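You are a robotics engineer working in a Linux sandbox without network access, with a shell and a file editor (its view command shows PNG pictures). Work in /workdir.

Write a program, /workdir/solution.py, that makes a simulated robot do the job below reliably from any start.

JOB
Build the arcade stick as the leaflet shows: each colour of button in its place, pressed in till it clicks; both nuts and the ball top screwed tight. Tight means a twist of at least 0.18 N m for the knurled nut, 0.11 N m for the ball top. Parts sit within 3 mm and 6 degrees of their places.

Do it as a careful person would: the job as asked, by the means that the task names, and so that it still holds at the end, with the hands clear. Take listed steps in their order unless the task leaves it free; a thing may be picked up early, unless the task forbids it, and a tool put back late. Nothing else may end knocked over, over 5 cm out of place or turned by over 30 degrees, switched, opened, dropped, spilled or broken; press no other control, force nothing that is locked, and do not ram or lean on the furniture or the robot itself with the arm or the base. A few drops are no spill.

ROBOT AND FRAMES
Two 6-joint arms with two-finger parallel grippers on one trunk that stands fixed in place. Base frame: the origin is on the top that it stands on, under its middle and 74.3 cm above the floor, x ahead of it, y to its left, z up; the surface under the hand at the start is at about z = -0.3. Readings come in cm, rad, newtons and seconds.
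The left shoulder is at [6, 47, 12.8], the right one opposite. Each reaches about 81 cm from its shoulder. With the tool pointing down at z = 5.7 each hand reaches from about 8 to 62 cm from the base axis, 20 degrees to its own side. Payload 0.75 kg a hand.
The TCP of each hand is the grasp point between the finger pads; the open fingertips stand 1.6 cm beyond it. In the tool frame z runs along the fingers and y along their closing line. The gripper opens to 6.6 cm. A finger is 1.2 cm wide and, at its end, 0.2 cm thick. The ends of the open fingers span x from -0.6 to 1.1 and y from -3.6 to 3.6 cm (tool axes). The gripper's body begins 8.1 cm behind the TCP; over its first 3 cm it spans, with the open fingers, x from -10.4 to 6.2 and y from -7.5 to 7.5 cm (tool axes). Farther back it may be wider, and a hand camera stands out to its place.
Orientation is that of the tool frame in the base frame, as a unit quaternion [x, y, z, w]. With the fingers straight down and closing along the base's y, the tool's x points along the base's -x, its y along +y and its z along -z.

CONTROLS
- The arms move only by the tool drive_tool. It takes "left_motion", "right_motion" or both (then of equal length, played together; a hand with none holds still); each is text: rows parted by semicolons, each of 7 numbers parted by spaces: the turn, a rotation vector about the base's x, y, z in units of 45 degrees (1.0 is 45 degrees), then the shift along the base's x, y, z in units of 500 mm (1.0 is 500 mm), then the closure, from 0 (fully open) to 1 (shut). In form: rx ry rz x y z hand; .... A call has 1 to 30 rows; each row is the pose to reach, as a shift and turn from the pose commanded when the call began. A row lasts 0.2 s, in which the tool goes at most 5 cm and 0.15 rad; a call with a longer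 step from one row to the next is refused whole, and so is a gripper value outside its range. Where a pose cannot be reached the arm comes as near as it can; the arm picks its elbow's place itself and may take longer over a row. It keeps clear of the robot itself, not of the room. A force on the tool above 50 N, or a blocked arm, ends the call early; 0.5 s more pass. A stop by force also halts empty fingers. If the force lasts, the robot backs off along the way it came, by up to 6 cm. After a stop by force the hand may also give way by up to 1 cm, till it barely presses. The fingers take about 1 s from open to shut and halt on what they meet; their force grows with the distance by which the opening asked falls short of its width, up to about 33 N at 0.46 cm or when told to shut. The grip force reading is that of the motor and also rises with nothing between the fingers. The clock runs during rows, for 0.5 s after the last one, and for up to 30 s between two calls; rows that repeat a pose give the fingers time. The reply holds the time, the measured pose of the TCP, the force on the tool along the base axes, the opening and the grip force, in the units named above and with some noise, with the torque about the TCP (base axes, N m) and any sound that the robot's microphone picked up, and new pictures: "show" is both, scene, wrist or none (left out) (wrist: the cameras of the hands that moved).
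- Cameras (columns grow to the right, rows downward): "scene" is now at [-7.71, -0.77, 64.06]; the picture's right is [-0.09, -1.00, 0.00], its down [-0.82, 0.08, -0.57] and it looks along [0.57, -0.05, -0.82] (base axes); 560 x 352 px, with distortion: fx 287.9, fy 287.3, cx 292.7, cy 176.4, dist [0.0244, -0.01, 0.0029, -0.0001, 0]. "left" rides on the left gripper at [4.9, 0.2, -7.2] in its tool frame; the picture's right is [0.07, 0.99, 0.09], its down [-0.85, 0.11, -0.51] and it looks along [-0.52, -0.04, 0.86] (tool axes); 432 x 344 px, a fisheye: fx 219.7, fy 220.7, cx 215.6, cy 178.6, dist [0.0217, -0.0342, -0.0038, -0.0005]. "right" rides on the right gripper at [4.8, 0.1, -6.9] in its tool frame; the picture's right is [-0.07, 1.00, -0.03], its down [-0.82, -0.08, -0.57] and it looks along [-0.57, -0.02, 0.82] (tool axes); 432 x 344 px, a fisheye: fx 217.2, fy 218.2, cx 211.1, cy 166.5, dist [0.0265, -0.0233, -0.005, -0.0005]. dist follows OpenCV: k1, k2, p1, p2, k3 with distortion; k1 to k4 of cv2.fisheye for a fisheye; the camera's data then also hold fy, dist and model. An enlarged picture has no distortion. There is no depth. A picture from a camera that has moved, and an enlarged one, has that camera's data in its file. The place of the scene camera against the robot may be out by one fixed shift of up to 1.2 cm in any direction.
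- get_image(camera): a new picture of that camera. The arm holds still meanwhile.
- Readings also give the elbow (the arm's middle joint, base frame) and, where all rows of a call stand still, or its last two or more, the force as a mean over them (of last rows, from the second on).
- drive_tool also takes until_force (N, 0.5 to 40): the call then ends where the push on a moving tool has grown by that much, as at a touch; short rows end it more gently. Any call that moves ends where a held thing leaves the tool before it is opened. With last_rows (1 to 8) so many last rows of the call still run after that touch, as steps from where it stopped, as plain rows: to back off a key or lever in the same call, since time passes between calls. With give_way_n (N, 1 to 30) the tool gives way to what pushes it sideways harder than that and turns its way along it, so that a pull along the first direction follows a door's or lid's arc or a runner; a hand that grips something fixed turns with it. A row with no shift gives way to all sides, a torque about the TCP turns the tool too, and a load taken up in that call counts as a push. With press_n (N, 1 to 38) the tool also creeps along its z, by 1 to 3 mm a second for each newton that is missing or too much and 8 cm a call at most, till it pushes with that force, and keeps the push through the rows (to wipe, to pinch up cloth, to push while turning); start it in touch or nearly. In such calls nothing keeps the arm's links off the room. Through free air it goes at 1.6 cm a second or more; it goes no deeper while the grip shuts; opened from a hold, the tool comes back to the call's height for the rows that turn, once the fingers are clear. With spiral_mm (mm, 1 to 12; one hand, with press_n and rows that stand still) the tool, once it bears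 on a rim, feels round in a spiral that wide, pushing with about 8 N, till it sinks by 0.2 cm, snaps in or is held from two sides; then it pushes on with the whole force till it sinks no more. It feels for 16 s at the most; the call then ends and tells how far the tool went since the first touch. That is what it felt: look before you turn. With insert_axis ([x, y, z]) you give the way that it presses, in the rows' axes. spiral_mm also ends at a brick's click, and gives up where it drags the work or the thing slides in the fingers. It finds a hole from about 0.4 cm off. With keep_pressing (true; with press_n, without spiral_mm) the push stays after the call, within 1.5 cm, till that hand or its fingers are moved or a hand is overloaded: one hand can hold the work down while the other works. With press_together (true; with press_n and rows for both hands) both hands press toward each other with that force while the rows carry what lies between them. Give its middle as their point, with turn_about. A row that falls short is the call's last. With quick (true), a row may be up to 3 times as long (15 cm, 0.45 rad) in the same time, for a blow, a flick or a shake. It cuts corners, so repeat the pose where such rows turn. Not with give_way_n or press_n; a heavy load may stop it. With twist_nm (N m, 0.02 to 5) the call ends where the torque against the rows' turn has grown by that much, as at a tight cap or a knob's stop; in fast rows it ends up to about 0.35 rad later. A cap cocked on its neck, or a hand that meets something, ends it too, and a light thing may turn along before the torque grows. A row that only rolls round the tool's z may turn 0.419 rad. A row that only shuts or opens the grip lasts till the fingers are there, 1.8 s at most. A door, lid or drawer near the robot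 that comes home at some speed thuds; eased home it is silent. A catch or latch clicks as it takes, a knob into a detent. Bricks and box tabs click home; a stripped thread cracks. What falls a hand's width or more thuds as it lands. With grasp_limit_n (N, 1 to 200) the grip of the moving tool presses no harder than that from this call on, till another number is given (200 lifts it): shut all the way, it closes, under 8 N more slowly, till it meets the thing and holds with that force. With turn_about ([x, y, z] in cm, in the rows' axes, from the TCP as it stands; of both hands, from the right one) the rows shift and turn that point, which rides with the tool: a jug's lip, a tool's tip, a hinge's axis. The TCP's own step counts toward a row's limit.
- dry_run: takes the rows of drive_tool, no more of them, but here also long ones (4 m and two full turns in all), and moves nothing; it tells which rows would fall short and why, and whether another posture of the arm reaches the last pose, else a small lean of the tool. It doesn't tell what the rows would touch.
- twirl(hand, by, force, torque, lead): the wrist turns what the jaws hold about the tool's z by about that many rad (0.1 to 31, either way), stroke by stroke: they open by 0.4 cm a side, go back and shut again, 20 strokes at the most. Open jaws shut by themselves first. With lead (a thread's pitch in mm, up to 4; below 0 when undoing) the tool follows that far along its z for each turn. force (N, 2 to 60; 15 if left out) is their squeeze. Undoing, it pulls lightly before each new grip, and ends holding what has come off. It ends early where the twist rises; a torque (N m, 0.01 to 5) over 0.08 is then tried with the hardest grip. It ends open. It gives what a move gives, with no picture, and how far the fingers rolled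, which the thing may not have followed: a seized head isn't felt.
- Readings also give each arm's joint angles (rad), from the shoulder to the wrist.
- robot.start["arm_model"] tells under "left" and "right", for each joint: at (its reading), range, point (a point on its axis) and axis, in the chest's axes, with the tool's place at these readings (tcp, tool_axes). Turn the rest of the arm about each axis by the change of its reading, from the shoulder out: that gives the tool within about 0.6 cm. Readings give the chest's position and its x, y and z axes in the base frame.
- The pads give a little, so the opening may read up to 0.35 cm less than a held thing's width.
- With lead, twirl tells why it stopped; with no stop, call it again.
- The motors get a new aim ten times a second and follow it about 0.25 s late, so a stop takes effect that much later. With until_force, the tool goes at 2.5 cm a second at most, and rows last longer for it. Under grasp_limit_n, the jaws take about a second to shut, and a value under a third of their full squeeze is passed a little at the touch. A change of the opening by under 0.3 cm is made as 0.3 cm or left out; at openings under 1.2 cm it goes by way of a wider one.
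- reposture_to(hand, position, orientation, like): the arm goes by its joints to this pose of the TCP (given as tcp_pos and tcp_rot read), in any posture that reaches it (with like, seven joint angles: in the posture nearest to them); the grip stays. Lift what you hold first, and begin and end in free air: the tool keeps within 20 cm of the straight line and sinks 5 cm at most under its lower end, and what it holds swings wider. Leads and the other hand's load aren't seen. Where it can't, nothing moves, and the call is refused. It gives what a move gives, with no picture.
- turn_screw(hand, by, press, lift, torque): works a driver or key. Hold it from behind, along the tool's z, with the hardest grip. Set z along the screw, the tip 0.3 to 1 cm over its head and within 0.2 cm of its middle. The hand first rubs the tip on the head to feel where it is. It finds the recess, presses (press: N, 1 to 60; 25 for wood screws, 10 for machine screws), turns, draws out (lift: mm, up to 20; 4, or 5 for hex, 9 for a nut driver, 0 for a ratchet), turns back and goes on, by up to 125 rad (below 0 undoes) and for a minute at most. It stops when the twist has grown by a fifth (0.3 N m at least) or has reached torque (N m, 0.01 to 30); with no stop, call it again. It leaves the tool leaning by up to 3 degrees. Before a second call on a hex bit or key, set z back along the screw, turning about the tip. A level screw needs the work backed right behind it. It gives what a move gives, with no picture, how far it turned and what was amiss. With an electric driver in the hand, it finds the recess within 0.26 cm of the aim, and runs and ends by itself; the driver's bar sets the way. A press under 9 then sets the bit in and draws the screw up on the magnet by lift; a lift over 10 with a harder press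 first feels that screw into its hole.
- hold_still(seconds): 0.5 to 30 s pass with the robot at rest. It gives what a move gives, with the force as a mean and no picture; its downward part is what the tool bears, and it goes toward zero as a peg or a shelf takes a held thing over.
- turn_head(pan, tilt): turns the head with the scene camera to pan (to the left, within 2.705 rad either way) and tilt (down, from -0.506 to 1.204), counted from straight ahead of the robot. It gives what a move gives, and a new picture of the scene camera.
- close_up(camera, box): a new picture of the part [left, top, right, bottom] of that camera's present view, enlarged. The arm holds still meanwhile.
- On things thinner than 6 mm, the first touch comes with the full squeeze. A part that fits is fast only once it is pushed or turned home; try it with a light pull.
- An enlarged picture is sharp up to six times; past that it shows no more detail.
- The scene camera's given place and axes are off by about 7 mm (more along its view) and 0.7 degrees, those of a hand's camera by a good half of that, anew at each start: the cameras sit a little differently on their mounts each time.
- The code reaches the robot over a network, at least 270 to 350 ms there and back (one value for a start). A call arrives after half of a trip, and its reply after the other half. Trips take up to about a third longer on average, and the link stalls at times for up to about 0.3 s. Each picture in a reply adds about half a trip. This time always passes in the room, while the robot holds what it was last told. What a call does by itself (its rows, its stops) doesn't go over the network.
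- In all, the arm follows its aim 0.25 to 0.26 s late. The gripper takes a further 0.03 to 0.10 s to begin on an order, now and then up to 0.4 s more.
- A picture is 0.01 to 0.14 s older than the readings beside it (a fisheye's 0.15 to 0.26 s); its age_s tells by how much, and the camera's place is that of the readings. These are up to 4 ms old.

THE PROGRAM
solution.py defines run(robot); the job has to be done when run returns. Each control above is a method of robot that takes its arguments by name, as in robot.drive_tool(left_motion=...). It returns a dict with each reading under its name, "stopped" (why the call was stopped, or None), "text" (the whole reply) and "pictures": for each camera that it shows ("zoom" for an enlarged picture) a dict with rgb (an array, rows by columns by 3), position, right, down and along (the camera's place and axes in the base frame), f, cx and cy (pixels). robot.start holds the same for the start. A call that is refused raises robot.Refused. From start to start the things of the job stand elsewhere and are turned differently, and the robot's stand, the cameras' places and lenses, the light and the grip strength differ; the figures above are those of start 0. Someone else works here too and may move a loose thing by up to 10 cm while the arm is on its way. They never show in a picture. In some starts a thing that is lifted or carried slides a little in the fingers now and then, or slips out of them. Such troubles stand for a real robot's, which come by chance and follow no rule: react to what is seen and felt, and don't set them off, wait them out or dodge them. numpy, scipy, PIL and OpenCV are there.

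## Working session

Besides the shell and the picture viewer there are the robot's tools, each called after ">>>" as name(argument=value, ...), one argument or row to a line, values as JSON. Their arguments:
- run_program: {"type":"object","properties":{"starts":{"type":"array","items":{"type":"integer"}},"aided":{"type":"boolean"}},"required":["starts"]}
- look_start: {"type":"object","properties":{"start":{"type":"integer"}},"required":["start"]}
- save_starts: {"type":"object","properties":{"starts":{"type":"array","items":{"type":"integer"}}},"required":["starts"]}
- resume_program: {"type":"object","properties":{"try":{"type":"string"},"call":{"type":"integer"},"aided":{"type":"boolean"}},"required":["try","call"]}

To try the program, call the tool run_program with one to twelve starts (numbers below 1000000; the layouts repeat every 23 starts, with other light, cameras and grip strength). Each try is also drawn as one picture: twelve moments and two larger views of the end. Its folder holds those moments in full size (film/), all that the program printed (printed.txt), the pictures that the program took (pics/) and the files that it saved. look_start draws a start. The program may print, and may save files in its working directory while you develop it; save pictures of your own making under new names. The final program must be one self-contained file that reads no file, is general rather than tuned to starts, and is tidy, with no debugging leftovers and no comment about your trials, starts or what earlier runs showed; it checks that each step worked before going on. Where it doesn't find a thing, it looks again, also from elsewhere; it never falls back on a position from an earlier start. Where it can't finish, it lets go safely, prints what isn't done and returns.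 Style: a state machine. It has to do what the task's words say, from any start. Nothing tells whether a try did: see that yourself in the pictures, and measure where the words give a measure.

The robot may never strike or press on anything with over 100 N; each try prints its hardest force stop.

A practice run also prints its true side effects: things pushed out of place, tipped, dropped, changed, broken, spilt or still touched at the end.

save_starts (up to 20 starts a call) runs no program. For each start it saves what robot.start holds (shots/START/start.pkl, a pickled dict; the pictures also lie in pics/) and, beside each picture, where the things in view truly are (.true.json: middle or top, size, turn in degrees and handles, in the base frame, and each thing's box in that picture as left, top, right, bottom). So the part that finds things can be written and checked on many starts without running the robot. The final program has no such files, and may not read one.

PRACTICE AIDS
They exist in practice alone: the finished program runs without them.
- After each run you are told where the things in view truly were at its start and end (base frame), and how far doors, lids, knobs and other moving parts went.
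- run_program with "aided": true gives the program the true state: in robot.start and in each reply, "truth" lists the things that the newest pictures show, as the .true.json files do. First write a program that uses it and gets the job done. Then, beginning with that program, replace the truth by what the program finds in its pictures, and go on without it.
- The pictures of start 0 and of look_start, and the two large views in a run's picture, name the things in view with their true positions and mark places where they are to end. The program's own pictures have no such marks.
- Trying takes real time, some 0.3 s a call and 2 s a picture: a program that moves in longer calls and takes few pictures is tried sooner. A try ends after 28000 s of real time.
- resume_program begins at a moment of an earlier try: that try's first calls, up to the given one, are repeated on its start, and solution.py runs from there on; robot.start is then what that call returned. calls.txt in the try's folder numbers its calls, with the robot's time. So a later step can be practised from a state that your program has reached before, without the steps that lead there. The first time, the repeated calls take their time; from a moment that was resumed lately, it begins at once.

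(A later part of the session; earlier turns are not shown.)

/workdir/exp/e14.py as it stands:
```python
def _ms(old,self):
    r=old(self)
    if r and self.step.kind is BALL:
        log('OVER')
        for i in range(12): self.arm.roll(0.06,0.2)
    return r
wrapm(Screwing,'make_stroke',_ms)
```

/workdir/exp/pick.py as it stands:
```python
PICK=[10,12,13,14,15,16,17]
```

```bash
cd /workdir && ./build.sh exp/dev.py exp/trace.py exp/pick.py exp/e14.py && cat src/00_head.py src/10_geometry.py src/26_kit.py src/30_kinematics.py src/32_arm.py src/34_room.py
```

```text
"""Builds the arcade stick that the leaflet shows."""

import enum
import itertools
import math
import re
from dataclasses import dataclass

import cv2
import numpy as np
from scipy import ndimage
from scipy.optimize import least_squares, linear_sum_assignment
from scipy.spatial.transform import Rotation
# --------------------------------------------------------------------------
# Geometry: poses are 4 x 4 matrices, lengths are in cm
# --------------------------------------------------------------------------

X, Y, Z = np.eye(3)
DOWN = np.diag([-1.0, 1.0, -1.0])


def unit(v):
    v = np.asarray(v, float)
    return v / np.maximum(np.linalg.norm(v, axis=-1, keepdims=True), 1e-12)


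def length(v):
    return float(np.linalg.norm(v))


def wrap(angle, period=2 * math.pi):
    return (angle + period / 2) % period - period / 2


def turn(rotvec):
    return cv2.Rodrigues(np.array(rotvec, float))[0]


def turn_vector(rotation):
    return Rotation.from_matrix(rotation[:3, :3]).as_rotvec()


def turn_between(a, b):
    """The smallest rotation that takes direction a to direction b."""
    axis = np.cross(unit(a), unit(b))
    return turn(unit(axis) * math.atan2(length(axis), unit(a) @ unit(b)))


def pose(position=(0, 0, 0), rotation=None):
    result = np.eye(4)
    result[:3, 3] = position
    if rotation is not None:
        result[:3, :3] = rotation[:3, :3]
    return result


def upright(position, yaw=0.0):
    return pose(position, turn(Z * yaw))


def inverse(frame):
    return pose(-frame[:3, :3].T @ frame[:3, 3], frame[:3, :3].T)


def carry(frame, points):
    return np.asarray(points, float) @ frame[:3, :3].T + frame[:3, 3]


def shifted(frame, shift):
    return pose(frame[:3, 3] + shift, frame)


def nudged(frame, step):
    """The frame moved by a shift and a turn that are given in its own axes."""
    return frame @ pose(step[:3], turn(step[3:6]))


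def step_between(a, b):
    """The step with which nudged() takes frame a to frame b."""
    relative = inverse(a) @ b
    return np.r_[relative[:3, 3], turn_vector(relative)]


def blend(a, b, share):
    return nudged(a, step_between(a, b) * share)


def yaw_of(frame):
    return math.atan2(frame[1, 0], frame[0, 0])


def tilt_of(frame):
    return math.acos(min(1.0, max(-1.0, frame[2, 2])))
# --------------------------------------------------------------------------
# The kit at its nominal size; the case's frame lies in the middle of its panel
# --------------------------------------------------------------------------

UPPER_ROW = [(-1.8, 0.8), (2.8, 2.0), (7.4, 2.0), (12.0, 1.2)]
SMALL_HOLES = [(7.4, 6.9), (12.0, 6.9)]
LARGE_HOLES = UPPER_ROW + [(x, y - 4.7) for x, y in UPPER_ROW]
WELL = (-10.0, -0.8)
STUDS = [(-10.0, 4.4), (-10.0, -6.0)]
CASE_HEIGHT = 5.2
STUD_HEIGHT = 1.8

PANEL = Shape(Prism((16.0, 9.5), 0, 0, corner=0.6, solid=False),
              Prism(2.59, 0, 0, corner=0.02, at=WELL, solid=False),
              Prism((5.0, 1.1), 0, 0, corner=0.02, at=(-0.5, 7.1), solid=False),
              *(Prism(1.57, 0, 0, at=at, solid=False, stripe=True) for at in SMALL_HOLES),
              *(Prism(1.87, 0, 0, at=at, solid=False, stripe=True) for at in LARGE_HOLES))
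CASE_BODY = Shape(Prism((16.0, 9.5), -CASE_HEIGHT, 0, corner=0.6))
CASE_OPENINGS = Shape(Prism(2.59, -1, 0, corner=0.02, at=WELL),
                      *(Prism(1.5, -1, 0, at=at) for at in SMALL_HOLES),
                      *(Prism(1.8, -1, 0, at=at) for at in LARGE_HOLES))


@dataclass(frozen=True, eq=False)
class Kind:
    """A sort of part. Its frame lies in the middle of its foot."""

    name: str
    shape: Shape
    paints: tuple
    width: float  # between the fingers that hold it
    tips: float  # height of their tips over its foot
    period: float = 0.0  # the turn after which it looks the same; 0 if it is round
    skews: tuple = (0.0,)  # turns against the part at which the fingers can take it


def button_shape(body):
    return Shape(Prism(body, 0.1, 2.0), Prism(body + 0.27, 2.0, 2.38), Prism(body - 0.15, 2.38, 2.95))


SMALL_BUTTON = Kind("small button", button_shape(1.12), ("orange", "blue"), 2.8, 1.3)
LARGE_BUTTON = Kind("large button", button_shape(1.42), ("red", "yellow", "green", "plain"), 3.4, 1.3)
STICK = Kind("joystick unit",
             Shape(Prism(2.54, 0, 2.48, corner=0.32), Prism(0.45, 2.48, 7.3), Prism(0.29, 7.3, 8.28)),
             ("plain",), 5.05, 1.3, math.pi / 2)
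GATE = Kind("square gate", Shape(Prism(2.5, 0.03, 0.77, corner=0.32), Prism(0.75, 0, 0.78, corner=0.02, solid=False)),
            ("yellow",), 5.0, 0.3, math.pi / 2)
PLATE = Kind("mounting plate",
             Shape(Prism((2.89, 6.68), 0.04, 0.46, corner=0.62), Prism(0.79, 0, 0.47, solid=False),
                   *(Prism(0.37, 0, 0.47, at=(0, y), solid=False) for y in (5.2, -5.2))),
             ("plain",), 5.8, -0.3, math.pi, (math.pi / 2,))
NUT = Kind("knurled nut", Shape(Prism(1.22, 0.4, 1.35), Prism(0.33, 0, 1.39, solid=False)), ("plain",), 2.45, 0.3)
WASHER = Kind("dust washer", Shape(Prism(1.89, 0, 0.3), Prism(0.5, 0, 0.3, solid=False)), ("red",), 3.75, -0.3)
SLEEVE = Kind("shaft sleeve", Shape(Prism(0.74, 0, 3.0), Prism(0.49, 0, 3.0, solid=False)), ("black",), 1.48, 1.0)
BALL = Kind("ball top", Shape(Sphere(1.72, 1.55)), ("red",), 3.44, 0.6)
BUTTONS = (SMALL_BUTTON, LARGE_BUTTON)
KINDS = (*BUTTONS, STICK, GATE, PLATE, NUT, WASHER, SLEEVE, BALL)

# The twists that count as tight, in N m.
TWISTS = {NUT: 0.18, BALL: 0.11}

# Heights over the table at which a part's foot may lie: two parts come on a wooden rest.
LEVELS = {PLATE: (1.6, 0.0), WASHER: (1.4, 0.0)}

WELL_DEPTH = 3.4
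SHAFT_TOP, SHAFT_SHOULDER = 8.3 - WELL_DEPTH, 7.3 - WELL_DEPTH


@dataclass(eq=False)
class Step:
    """A part's place in the case. Heights are those of its foot over the panel."""

    kind: Kind
    paint: str
    place: tuple
    entry: float  # from here on the way leads straight down
    ledges: tuple  # here it can catch on the way
    home: float

    def takes(self, part):
        return (part.kind, part.paint) == (self.kind, self.paint)

    def __str__(self):
        paint = self.paint.replace("plain", "white") + " " if self.kind in BUTTONS else ""
        return f"{paint}{self.kind.name}"


def steps_for(paints):
    """The leaflet's steps in their order, given the paints of its ten buttons."""
    kinds = [SMALL_BUTTON] * len(SMALL_HOLES) + [LARGE_BUTTON] * len(LARGE_HOLES)
    return [*(Step(*button, 0.0, (0.0,), -2.0) for button in zip(kinds, paints, SMALL_HOLES + LARGE_HOLES)),
            Step(STICK, "plain", WELL, 0.0, (0.0,), -WELL_DEPTH),
            Step(GATE, "yellow", WELL, SHAFT_TOP, (0.0,), -0.85),
            Step(PLATE, "plain", WELL, SHAFT_TOP, (STUD_HEIGHT,), 0.0),
            *(Step(NUT, "plain", stud, STUD_HEIGHT, (STUD_HEIGHT,), 0.5) for stud in STUDS),
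            Step(WASHER, "red", WELL, SHAFT_TOP, (SHAFT_TOP, SHAFT_SHOULDER), 0.5),
            Step(SLEEVE, "black", WELL, SHAFT_TOP, (SHAFT_TOP, SHAFT_SHOULDER), 0.8),
            Step(BALL, "red", WELL, SHAFT_TOP, (SHAFT_TOP,), SHAFT_SHOULDER)]
# --------------------------------------------------------------------------
# Kinematics of one arm
# --------------------------------------------------------------------------

MOVING_JOINTS = [0, 1, 3, 4, 5, 6]
STRAIGHTEST_ELBOW = 0.3


class Kinematics:
    """The chain of an arm, from the model that the robot gives."""

    def __init__(self, model, chest):
        self.rest = np.array(model["at"])[MOVING_JOINTS]
        self.limits = np.array(model["range"])[MOVING_JOINTS]
        self.points = np.array(model["point"])[MOVING_JOINTS] + chest
        self.axes = unit(np.array(model["axis"])[MOVING_JOINTS])
        axes = Rotation.from_matrix(np.array(model["tool_axes"]).T).as_matrix()
        self.tool = pose(np.array(model["tcp"]) + chest, axes)
        self.shoulder = self.points[1]
        self.upper = length(self.points[2] - self.points[1])
        self.fore = length(self.points[4] - self.points[2])
        self.wrist = carry(inverse(self.tool), self.points[4])

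    def chain(self, joints):
        """The tool's pose, and a point on each joint's axis with its direction."""
        frame, points, axes = np.eye(4), np.empty((6, 3)), np.empty((6, 3))
        for i, angle in enumerate(joints - self.rest):
            points[i] = frame[:3, :3] @ self.points[i] + frame[:3, 3]
            axes[i] = frame[:3, :3] @ self.axes[i]
            rotation = turn(self.axes[i] * angle)
            frame = frame @ pose(self.points[i] - rotation @ self.points[i], rotation)
        return frame @ self.tool, points, axes

    def forward(self, joints):
        return self.chain(joints)[0]

    def jacobian(self, joints, point=None):
        """The tool's pose, and how the joints move the TCP or another point that rides with it."""
        tool, points, axes = self.chain(joints)
        return tool, np.hstack([np.cross(axes, (tool[:3, 3] if point is None else point) - points), axes]).T

    def solve(self, target, seed):
        """Joint angles near the seed that bring the tool to the target, or None."""
        joints = np.array(seed, float)
        for _ in range(40):
            tool, jacobian = self.jacobian(joints)
            miss = np.r_[target[:3, 3] - tool[:3, 3], turn_vector(target[:3, :3] @ tool[:3, :3].T)]
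            if length(miss[:3]) < 1e-3 and length(miss[3:]) < 1e-4:
                return joints
            step = np.linalg.lstsq(jacobian, miss, rcond=1e-6)[0]
            joints += step / max(1.0, np.abs(step).max() / 0.4)
            joints[2] = max(joints[2], 0.02)
        return None

    def reach(self, target):
        """Joint angles with the elbow up that reach the target within their limits, or None."""
        wrist = carry(target, self.wrist) - self.shoulder
        cosine = (wrist @ wrist - self.upper**2 - self.fore**2) / (2 * self.upper * self.fore)
        if not -0.97 < cosine < math.cos(STRAIGHTEST_ELBOW):
            return None
        elbow = math.acos(cosine)
        bearing = math.atan2(wrist[1], wrist[0])
        shoulder = math.atan2(length(wrist[:2]), wrist[2]) - elbow / 2
        roll = wrap(bearing - math.atan2(-target[0, 1], target[1, 1]))
        seed = [bearing * np.sign(self.axes[0, 2]), shoulder, elbow, 0.0, math.pi - shoulder - elbow,
                roll * np.sign(self.axes[5] @ self.tool[:3, 2])]
        joints = self.solve(target, seed)
        if joints is None or abs(joints[3]) > 1.2 or joints[4] < 0.3:
            return None
        inside = np.all((joints > self.limits[:, 0] + 0.12) & (joints < self.limits[:, 1] - 0.12))
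        return joints if inside else None
# --------------------------------------------------------------------------
# Driving an arm whose joints stick and whose readings are offset
# --------------------------------------------------------------------------

FULL_OPENING = 6.6
FINGERTIP = 1.6
ROW_SHIFT, ROW_TURN = 3.0, 0.1
SHOULDER, WRIST, ROLL = 1, slice(3, 6), 5
JOINT_STIFFNESS = np.array([165.0, 180.0, 440.0, 68.0, 140.0, 30.0])


class Setback(Exception):
    """A step did not work out."""


class Stopped(Setback):
    """The robot ended a move early."""


class Link:
    """The robot and its newest readings."""

    def __init__(self, robot):
        self.robot = robot
        self.readings = dict(robot.start)
        self.clicks = 0

    def call(self, control, **arguments):
        try:
            reply = getattr(self.robot, control)(**arguments)
        except self.robot.Refused as refusal:
            raise Setback(f"{control} was refused: {refusal}") from refusal
        self.readings.update(reply)
        self.clicks += bool(re.search(r"heard.*(snap|click)", reply["text"]))
        return reply

    def close_up(self, camera, middle, half, size):
        """An enlarged picture about a pixel; the box is kept inside the camera's picture."""
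        half = np.minimum(half, np.array(size) / 2)
        middle = np.clip(middle, half, np.array(size) - half)
        box = [int(round(edge)) for edge in (*(middle - half), *(middle + half))]
        return View(self.call("close_up", camera=camera, box=box)["pictures"]["zoom"])


class Arm:
    """One arm. Poses and postures are true ones, unless they are named as told."""

    def __init__(self, link, side):
        self.link, self.side = link, side
        start = link.readings
        self.chain = Kinematics(start["arm_model"][side], start["chest position"])
        self.foot = self.chain.shoulder * [1, 1, 0]
        self.offsets, self.mount_error, self.slack = np.zeros((3, 6))
        self.tried_out, self.bad_stances = {}, []
        self.closure = float(np.clip(1 - self.opening / FULL_OPENING, 0, 1))
        self.lens = View(start["pictures"][side])
        self.told_mount = inverse(self.told) @ self.lens.told

    def _read(self, name):
        return np.array(self.link.readings[f"{self.side}_{name}"], float)

    @property
    def told(self):
        return pose(self._read("tcp_pos"), Rotation.from_quat(self._read("tcp_rot")).as_matrix())

    @property
    def joints(self):
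        coarse = self._read("joint angles")[MOVING_JOINTS]
        fine = self.chain.solve(self.told, coarse)
        return coarse if fine is None else fine

    @property
    def posture(self):
        return self.joints + self.offsets

    @property
    def tool(self):
        return self.chain.forward(self.posture)

    @property
    def mount(self):
        return nudged(self.told_mount, self.mount_error)

    @property
    def opening(self):
        return float(self._read("gripper_width"))

    @property
    def force(self):
        return self._read("ft_force")

    @property
    def twist(self):
        """The torque that resists a tightening turn."""
        return float(-self._read("moment") @ self.told[:3, 2])

    def bearing(self, point):
        return math.atan2(point[1] - self.chain.shoulder[1], point[0] - self.chain.shoulder[0])

    def look(self, point=None, half_angle=0.55):
        """An enlarged picture of the hand's camera about a point, or about the fingertips."""
        point = carry(self.tool, Z * FINGERTIP) if point is None else point
        middle = self.lens.project_local(carry(inverse(self.tool @ self.mount), point))
        half = np.full(2, min(half_angle * self.lens.focal[0], self.lens.height / 2))
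        return self.place(self.link.close_up(self.side, middle, half, (self.lens.width, self.lens.height)))

    def place(self, view):
        """Gives a picture of the hand's camera its true pose, and marks the fingers in it."""
        tool = self.tool
        view.pose = nudged(tool @ inverse(self.told) @ view.told, self.mount_error)
        for finger in Fingers(self.opening).both(Fingers.BODY):
            view.cover(carry(tool, finger))
        return view

    def _levers(self, posture):
        """How far the wrist stands out from the shoulder and from the elbow."""
        points = self.chain.chain(posture)[1]
        return np.linalg.norm((points[4] - points[1:3])[:, :2], axis=1)

    def dead_band(self, posture):
        """How far each joint's aim must lead before the joint follows."""
        return np.array([2.6, 5.5 + 0.28 * self._levers(posture)[0], 7.8, 1.7, 2.9, 2.5]) * 1e-3

    def command(self, aim):
        """The pose to ask for, so that the joints tend to an aim under the arm's own weight."""
        shoulder, elbow = self._levers(aim)
        return self.chain.forward(aim - np.array([0, 0.56 * shoulder - 2.4, 0.19 * elbow, 0, 0, 0]) * 1e-3)

    def _aims(self, path):
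        """Aims for told joint angles along a path, which lead each joint by its dead band."""
        headings, anchor = np.zeros_like(path), self.joints
        for row, joints in enumerate(path):
            moved = np.abs(joints - anchor) > 0.0012
            headings[row] = np.sign(joints - anchor) * moved
            anchor = np.where(moved, joints, anchor)
        for row in range(len(path) - 2, -1, -1):
            headings[row] = np.where(headings[row] == 0, headings[row + 1], headings[row])
        aims, slack = [], np.zeros(6)
        for joints, heading in zip(path, headings):
            slack = np.where(heading == 0, slack, heading * self.dead_band(joints))
            aims.append(joints + slack)
        return aims

    def _send(self, poses):
        """Drives from the first of these commanded poses through the others."""
        route = [poses[0]]
        for goal in poses[1:]:
            last = route[-1]
            step = step_between(last, goal)
            longest_turn = 0.41 if length(step[:5]) < 0.002 else 0.14
            pieces = int(max(length(step[:3]) / 4.8, length(step[3:]) / longest_turn)) + 1
            route += [blend(last, goal, (i + 1) / pieces) for i in range(pieces)]
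        for first in range(0, len(route) - 1, 30):
            motion = motion_text(route[first:first + 31], self.closure)
            reply = self.link.call("drive_tool", **{f"{self.side}_motion": motion})
            if reply["stopped"]:
                self.slack = np.zeros(6)
                raise Stopped(f"a move was stopped: {reply['stopped']}")

    def _drive(self, aims):
        self._send([self.command(aim) for aim in (self.joints + self.slack, *aims)])
        self.slack = aims[-1] - self.joints

    def follow(self, path, touching=False):
        """Moves through postures, one for each row. In free air, where it ends tells the slack anew."""
        before = self.joints
        path = np.array(path) - self.offsets
        aims = self._aims(path)
        self._drive(aims)
        if not touching:
            after = self.joints
            band = self.dead_band(after)
            self.slack = np.clip(aims[-1] - np.where(np.abs(after - before) > 0.006, path[-1], after), -band, band)

    def line(self, start, goal, step=ROW_SHIFT):
        """Postures that take the tool straight from a posture to a pose, and slow at the end."""
        origin = self.chain.forward(start)
        way = step_between(origin, goal)
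        path = [start]
        for share in eased(max(length(way[:3]), length(way[3:]) * ROW_SHIFT / ROW_TURN), step):
            path.append(self.chain.solve(blend(origin, goal, share), path[-1]))
            if path[-1] is None:
                raise Setback("a straight move leaves the arm's reach")
        return path[1:]

    def swing(self, start, goal):
        """Postures that turn the joints evenly from one posture to another."""
        poses = [self.chain.forward(start + (goal - start) * share) for share in np.linspace(0, 1, 5)]
        steps = [step_between(a, b) for a, b in zip(poses, poses[1:])]
        rows = int(sum(max(length(s[:3]) / ROW_SHIFT, length(s[3:]) / ROW_TURN) for s in steps) / 1.3) + 1
        return [start + (goal - start) * (row + 1) / rows for row in range(rows)]

    def move(self, goal, step=ROW_SHIFT, touching=False):
        self.follow(self.line(self.posture, goal, step), touching)

    def sink(self, point, miss, dip, sway=0.0, touching=True):
        """Dips the shoulder alone, so that the tool bears lightly on what it meets.

        The wrist meanwhile makes up for a miss (x, y, yaw) of a point that rides with the tool,
        and sways that point about.
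        """
        posture = self.posture
        jacobian = self.chain.jacobian(posture, point)[1][[0, 1, 5]]
        beats = np.arange(1, 19) * 2 * math.pi / 18 if sway else np.zeros(1)
        swaying = sway * np.c_[np.sin(3 * beats), 1.2 * np.sin(beats), 0.1 * np.sin(2 * beats)]
        shifts = np.vstack([swaying @ turn(Z * self.bearing(point)).T, np.zeros((3, 3))])
        path = np.tile(posture, (len(shifts), 1))
        path[:, WRIST] += np.linalg.solve(jacobian[:, WRIST], (shifts + miss - jacobian[:, SHOULDER] * dip / 2).T).T
        path[1:, SHOULDER] += dip
        self.follow(path, touching)

    def push(self, point, force):
        """Bears straight down with a point of the tool that is in touch."""
        joints = self.joints
        lead = -self.chain.jacobian(self.posture, point)[1][2] / 100 * force / JOINT_STIFFNESS
        aim = joints + lead + np.sign(lead) * self.dead_band(joints) * (np.abs(lead) > 0.002)
        self._drive([*np.linspace(joints + self.slack, aim, 6)[1:], aim, aim])

    def roll(self, by, step, keep_aim=False):
        """Turns the hand about its axis in the sense that tightens. The other joints rest, or keep their aim."""
        aim, rows = self.joints, int(abs(by) / step) + 1
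        aim += self.slack * (1 if keep_aim else np.eye(6)[ROLL])
        shares = np.minimum(np.arange(rows + 2) / rows, 1)
        self._drive([aim - np.eye(6)[ROLL] * by * share for share in shares])

    def admits(self, tool, lift):
        """Whether the robot lets the tool come down to a pose, with a little room to spare toward its body."""
        key = (np.rint(tool / [0.1, 0.1, 0.1, 0.2]) + 0.0).tobytes()
        if key not in self.tried_out:
            inward = min((self.foot - tool[:3, 3], -tool[:3, 3]), key=length) * [1, 1, 0]
            postures = [self.chain.reach(shifted(tool, 0.3 * unit(inward) + Z * height)) for height in (lift, 0)]
            if any(posture is None for posture in postures):
                return False
            high, low = np.array(postures) - self.offsets
            aims = [*np.linspace(self.joints + self.slack, high, 14), *np.linspace(high, low, 4)]
            motion = motion_text([self.command(aim) for aim in aims], self.closure)
            self.tried_out[key] = "fall short" not in self.link.call("dry_run", **{f"{self.side}_motion": motion})["text"]
        return self.tried_out[key]

    def open_to(self, opening):
        """Sets the opening that the fingers take up during the next move."""
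        self.closure = float(np.clip(1 - opening / FULL_OPENING, 0, 1))

    def grip(self, opening):
        self.open_to(opening)
        self._drive([self.joints + self.slack] * 2)


def motion_text(poses, closure):
    """The rows that lead from the first pose through the others."""
    rows, turned = [], np.zeros(3)
    for goal in poses[1:]:
        short = turn_vector(goal[:3, :3] @ poses[0][:3, :3].T)
        turned = min((short, short - 2 * math.pi * unit(short)), key=lambda way: length(way - turned))
        rows.append((*(turned / (math.pi / 4)), *((goal - poses[0])[:3, 3] / 50), closure))
    return "; ".join(" ".join(f"{value:.6f}" for value in row) for row in rows)


def eased(distance, step):
    """Shares of a way, row by row, with ever shorter steps toward its end."""
    left, stride = [0.0, 0.0], min(0.04, step)
    while left[-1] + stride < distance:
        left.append(left[-1] + stride)
        stride = min(2.4 * stride, step)
    return 1 - np.array(left[::-1]) / max(distance, 1e-9)
# --------------------------------------------------------------------------
# Keeping clear of things
# --------------------------------------------------------------------------


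def grid(xs, ys, zs, radius):
    return np.array([(*point, radius) for point in itertools.product(xs, ys, zs)], float)


# Balls (x, y, z, radius) in the tool frame: the rail, the body, the bracket and the camera.
HAND = np.vstack([grid((-1.0, 2.0), (-6.2, -3.1, 0, 3.1, 6.2), (-9.4,), 1.6),
                  grid((0.3,), (0,), (-12.5, -16.0, -20.0), 3.8),
                  grid((-8.6,), (-1, 1), (-11.5, -13.5), 2.4),
                  grid((-5.0,), (0,), (-13.5,), 2.4),
                  grid((5.4,), (0,), (-7.8,), 1.4)])
TRUNK = [(Shape(Prism(5.4, -1.0, 3.5)), np.eye(4)),
         (Shape(Prism((2.2, 1.7), 0.0, 45.0, corner=0.5)), pose(rotation=turn(-0.2 * Y)))]
ARM_BASE = Shape(Prism(10.0, -1.0, 1.0), Prism(7.5, -1.0, 8.5), Prism(6.0, 0.0, 17.0))
# The room about the trunk and about an arm's foot that the robot keeps its hands out of, give or take GUARD_DOUBT.
TRUNK_GUARD = Shape(Prism((4.1, 5.3), -9.0, 5.8, at=(1.0, 0.0)), Prism(2.2, 0.0, 30.0, at=(-1.0, 0.0)))
ARM_GUARD = Shape(Prism((11.6, 10.1), -9.0, 7.7, corner=9.6, at=(-0.4, 0.0)), Prism(5.2, 0.0, 37.0))
GUARD_DOUBT = 1.3


def finger_balls(opening):
    """Points all over the two fingers, as balls without size."""
    tip, root, back = Fingers.BODY.reshape(3, 4, 3)
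    layers = np.array([tip + (root - tip) * share for share in (0, 0.15, 0.3, 0.5, 0.75, 1)] + [back])
    points = np.vstack([*layers, (layers[:, 2] + layers[:, 3]) / 2])
    points = np.vstack(Fingers(opening).both(points))
    return np.c_[points, np.zeros(len(points))]


def arm_balls(arm, posture, load):
    """Balls that make up the forearm, the hand, and the load that rides with the tool."""
    tool, joints, _ = arm.chain.chain(posture)
    hand = np.vstack([HAND, load])
    forearm = np.linspace(joints[2], joints[4], 7)[:-1]
    return np.vstack([carry(tool, hand[:, :3]), forearm]), np.r_[hand[:, 3], np.full(6, 3.2)]


def leeway(arm, posture):
    """About how far the hand stays from the room that the robot guards."""
    hand = np.vstack([HAND, np.c_[np.vstack(Fingers(FULL_OPENING).both(Fingers.BODY)), np.zeros(24)]])
    balls = carry(arm.chain.forward(posture - arm.offsets), hand[:, :3]), hand[:, 3]
    return clearance(balls, [(TRUNK_GUARD, pose()), (ARM_GUARD, pose(arm.foot))])


def clearance(balls, obstacles):
    """The least gap between balls and obstacles, which are pairs of a shape and its pose."""
    points, radii = balls
    least = 5.0
    for shape, frame in obstacles:
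        local = carry(inverse(frame), points)
        near = (np.linalg.norm(local[:, :2], axis=1) - radii < shape.radius + least) \
            & (local[:, 2] - radii < shape.height + least)
        if near.any():
            least = min(least, float((shape.distance(local[near]) - radii[near]).min()))
    return least
```

>>> run_program(
  starts=[2,4,7,10],
  aided=true,
)

```text
start 2: the program ran to its end; ended at 1430 s after 685 calls; force stops 0; side effects: none; picture: runs/024_start2/film.png
truly, at the start (base frame, cm): arcade stick case middle [37.7, 5.8, 3.2], turned -94.0 degrees; joystick unit middle [24.0, 35.3, 3.9], turned -94.0 degrees; square gate middle [26.2, 43.5, 0.2], turned -117.0 degrees; mounting plate middle [48.2, 38.0, 1.6], turned -87.0 degrees; dust washer middle [44.6, 29.6, 1.3], turned -87.0 degrees; shaft sleeve middle [57.1, 44.0, 1.3], turned -51.0 degrees; knurled nut middle [51.8, 57.7, 0.5], turned 177.0 degrees; knurled nut middle [34.1, 39.3, 0.5], turned 120.0 degrees; ball top middle [20.8, 25.1, 1.4], turned -38.0 degrees; large arcade button middle [39.4, -24.2, 1.2], turned -84.0 degrees; large arcade button middle [13.7, 2.0, 1.2], turned 5.0 degrees; large arcade button middle [33.1, -34.5, 1.2], turned -164.0 degrees; large arcade button middle [31.8, -23.3, 1.2], turned 30.0 degrees; large arcade button middle [33.8, -16.4, 1.2], turned -23.0 degrees; large arcade button middle [19.5, 10.8, 1.2], turned 80.0 degrees; large arcade button middle [58.4, -26.4, 1.2], turned -3.0 degrees
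truly, at the end (base frame, cm): arcade stick case middle [37.6, 5.8, 3.2], turned -94.0 degrees; joystick unit middle [37.5, 15.8, 5.7], turned -94.0 degrees; square gate middle [26.2, 43.5, 0.2], turned -117.0 degrees; mounting plate middle [37.6, 15.7, 5.2], turned -94.0 degrees; dust washer middle [37.5, 15.9, 5.6], turned -85.0 degrees; shaft sleeve middle [37.5, 15.9, 7.2], turned -65.0 degrees; knurled nut middle [32.4, 16.2, 6.1], turned -30.0 degrees; knurled nut middle [42.7, 15.4, 6.1], turned -43.0 degrees; ball top middle [37.5, 15.8, 10.4], turned -144.0 degrees; large arcade button middle [39.4, -24.2, 1.2], turned -84.0 degrees; large arcade button middle [13.7, 2.0, 1.2], turned 5.0 degrees; large arcade button middle [33.1, -34.5, 1.2], turned -164.0 degrees; large arcade button middle [31.8, -23.3, 1.2], turned 30.0 degrees; large arcade button middle [33.8, -16.4, 1.2], turned -23.0 degrees; large arcade button middle [19.5, 10.8, 1.2], turned 80.0 degrees; large arcade button middle [46.6, -35.5, 1.2], turned -57.0 degrees
The arcade stick is built.

start 4: the program ran to its end; ended at 1452 s after 725 calls; force stops 0; side effects: none; picture: runs/024_start4/film.png
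truly, at the start (base frame, cm): arcade stick case middle [26.3, 2.5, 3.1], turned 0.0 degrees; joystick unit middle [1.5, 9.4, 3.7], turned 64.0 degrees; square gate middle [39.6, 35.6, 0.2], turned 92.0 degrees; mounting plate middle [30.5, 28.6, 1.6], turned 85.0 degrees; dust washer middle [25.1, 22.1, 1.3], turned -114.0 degrees; shaft sleeve middle [16.7, 15.2, 1.3], turned 54.0 degrees; knurled nut middle [7.7, 23.2, 0.5], turned -78.0 degrees; knurled nut middle [44.6, 18.9, 0.5], turned 15.0 degrees; ball top middle [29.5, 39.6, 1.4], turned -138.0 degrees; large arcade button middle [46.6, -48.6, 1.2], turned -141.0 degrees; large arcade button middle [2.4, -22.8, 1.2], turned -162.0 degrees; large arcade button middle [41.1, -19.8, 1.2], turned 85.0 degrees; large arcade button middle [24.2, -48.2, 1.2], turned 144.0 degrees; large arcade button middle [14.1, -22.9, 1.2], turned -117.0 degrees; large arcade button middle [20.4, -22.4, 1.2], turned -137.0 degrees; large arcade button middle [29.5, -22.3, 1.2], turned -102.0 degrees
truly, at the end (base frame, cm): arcade stick case middle [25.8, 2.9, 3.1], turned 0.0 degrees; square gate middle [39.6, 35.6, 0.2], turned 92.0 degrees; mounting plate middle [16.5, 2.1, 4.9], turned 1.0 degrees; dust washer middle [16.5, 2.1, 5.3], turned -146.0 degrees; shaft sleeve middle [16.5, 2.0, 6.8], turned 46.0 degrees; knurled nut middle [16.5, 6.9, 5.8], turned 45.0 degrees; knurled nut middle [16.5, -2.8, 5.8], turned 110.0 degrees; ball top middle [16.5, 2.0, 9.9], turned -66.0 degrees; large arcade button middle [46.6, -48.6, 1.2], turned -141.0 degrees; large arcade button middle [2.4, -22.8, 1.2], turned -162.0 degrees; large arcade button middle [41.1, -19.8, 1.2], turned 85.0 degrees; large arcade button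 middle [24.2, -48.2, 1.2], turned 144.0 degrees; large arcade button middle [14.1, -22.9, 1.2], turned -117.0 degrees; large arcade button middle [20.4, -22.4, 1.2], turned -137.0 degrees; large arcade button middle [29.5, -22.3, 1.2], turned -102.0 degrees; large arcade button middle [47.5, -32.7, 1.2], turned 130.0 degrees
GRASP: the joystick unit is not where it was
The arcade stick is built.

start 7: the program ran to its end; ended at 417 s after 188 calls; force stops 0; side effects: none; picture: runs/024_start7/film.png
truly, at the start (base frame, cm): arcade stick case middle [33.0, -10.7, 3.3], turned -100.0 degrees; joystick unit middle [18.3, 21.7, 4.0], turned -156.0 degrees; square gate middle [44.1, 38.1, -0.1], turned 36.0 degrees; mounting plate middle [43.5, 23.1, 1.5], turned 67.0 degrees; dust washer middle [35.7, 16.4, 1.2], turned 52.0 degrees; shaft sleeve middle [27.4, 17.1, 1.1], turned -87.0 degrees; knurled nut middle [16.6, 0.8, 0.3], turned 5.0 degrees; knurled nut middle [7.7, 34.7, 0.3], turned 143.0 degrees; ball top middle [48.7, -5.1, 1.3], turned -49.0 degrees; large arcade button middle [16.0, -56.6, 1.1], turned -171.0 degrees; large arcade button middle [20.1, -35.6, 1.1], turned -14.0 degrees; large arcade button middle [28.6, -46.2, 1.1], turned 56.0 degrees; large arcade button middle [13.7, -28.5, 1.1], turned -86.0 degrees; large arcade button middle [37.5, -46.9, 1.1], turned -84.0 degrees; large arcade button middle [11.8, -8.9, 1.1], turned 60.0 degrees; large arcade button middle [8.9, 7.6, 1.1], turned 82.0 degrees
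truly, at the end (base frame, cm): arcade stick case middle [33.0, -10.7, 3.3], turned -100.0 degrees; joystick unit middle [34.0, 0.0, 5.9], turned 170.0 degrees; square gate middle [44.1, 38.1, -0.1], turned 36.0 degrees; mounting plate middle [15.2, 22.2, -0.2], turned 0.0 degrees; dust washer middle [35.7, 16.4, 1.2], turned 52.0 degrees; shaft sleeve middle [27.4, 17.1, 1.1], turned -87.0 degrees; knurled nut middle [16.6, 0.8, 0.3], turned 5.0 degrees; knurled nut middle [7.7, 34.7, 0.3], turned 143.0 degrees; ball top middle [48.7, -5.1, 1.3], turned -49.0 degrees; large arcade button middle [16.0, -56.6, 1.1], turned -171.0 degrees; large arcade button middle [20.1, -35.6, 1.1], turned -14.0 degrees; large arcade button middle [28.6, -46.2, 1.1], turned 56.0 degrees; large arcade button middle [13.7, -28.5, 1.1], turned -86.0 degrees; large arcade button middle [37.5, -46.9, 1.1], turned -84.0 degrees; large arcade button middle [11.8, -8.9, 1.1], turned 60.0 degrees; large arcade button middle [8.9, 7.6, 1.1], turned 82.0 degrees
GRASP: a move was stopped: stopped in row 6 (left hand): the held thing left the tool; the commanded pose is now the measured one
INSERT: something is in the hand's way
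INSERT: something is in the hand's way
RECOVER: the hand does not come up
INSERT: something is in the hand's way
INSERT: something is in the hand's way
INSERT: something is in the hand's way
INSERT: something is in the hand's way
INSERT: something is in the hand's way
INSERT: something is in the hand's way
Not done: mounting plate, knurled nut, knurled nut, dust washer, shaft sleeve, ball top

start 10: the program ran to its end; ended at 1181 s after 609 calls; force stops 0; side effects: none; picture: runs/024_start10/film.png
truly, at the start (base frame, cm): arcade stick case middle [40.0, -9.1, 3.4], turned -85.0 degrees; joystick unit middle [19.1, -2.3, 4.1], turned -85.0 degrees; square gate middle [8.8, 28.7, 0.1], turned -97.0 degrees; mounting plate middle [44.1, 24.5, 1.6], turned -85.0 degrees; dust washer middle [40.0, 15.2, 1.3], turned -87.0 degrees; shaft sleeve middle [24.1, -0.5, 1.2], turned 77.0 degrees; knurled nut middle [30.9, 23.2, 0.4], turned 44.0 degrees; knurled nut middle [42.2, 33.4, 0.4], turned 25.0 degrees; ball top middle [37.6, -35.3, 1.4], turned -35.0 degrees; large arcade button middle [10.4, -24.8, 1.2], turned -127.0 degrees; large arcade button middle [47.8, 33.5, 1.2], turned 96.0 degrees; large arcade button middle [33.4, -48.8, 1.2], turned -93.0 degrees; large arcade button middle [44.3, -32.2, 1.2], turned 142.0 degrees; large arcade button middle [22.3, -17.2, 1.2], turned 113.0 degrees; large arcade button middle [26.3, -55.4, 1.2], turned -92.0 degrees; large arcade button middle [17.9, -26.3, 1.2], turned -64.0 degrees
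truly, at the end (base frame, cm): arcade stick case middle [39.9, -9.2, 3.4], turned -84.0 degrees; square gate middle [8.8, 28.7, 0.1], turned -97.0 degrees; mounting plate middle [37.9, 1.4, 5.5], turned -85.0 degrees; dust washer middle [37.9, 1.6, 5.9], turned -74.0 degrees; shaft sleeve middle [37.9, 1.6, 7.7], turned 89.0 degrees; knurled nut middle [43.6, 2.1, 6.5], turned 96.0 degrees; knurled nut middle [32.4, 0.9, 7.1], turned 32.0 degrees; ball top middle [37.9, 1.6, 11.2], turned 69.0 degrees; large arcade button middle [10.4, -24.8, 1.2], turned -127.0 degrees; large arcade button middle [47.8, 33.5, 1.2], turned 96.0 degrees; large arcade button middle [33.4, -48.8, 1.2], turned -93.0 degrees; large arcade button middle [44.3, -32.2, 1.2], turned 142.0 degrees; large arcade button middle [22.3, -17.2, 1.2], turned 113.0 degrees; large arcade button middle [26.3, -55.4, 1.2], turned -92.0 degrees; large arcade button middle [17.9, -26.3, 1.2], turned -64.0 degrees; large arcade button middle [2.6, -33.2, 1.2], turned 91.0 degrees
The arcade stick is built.
```

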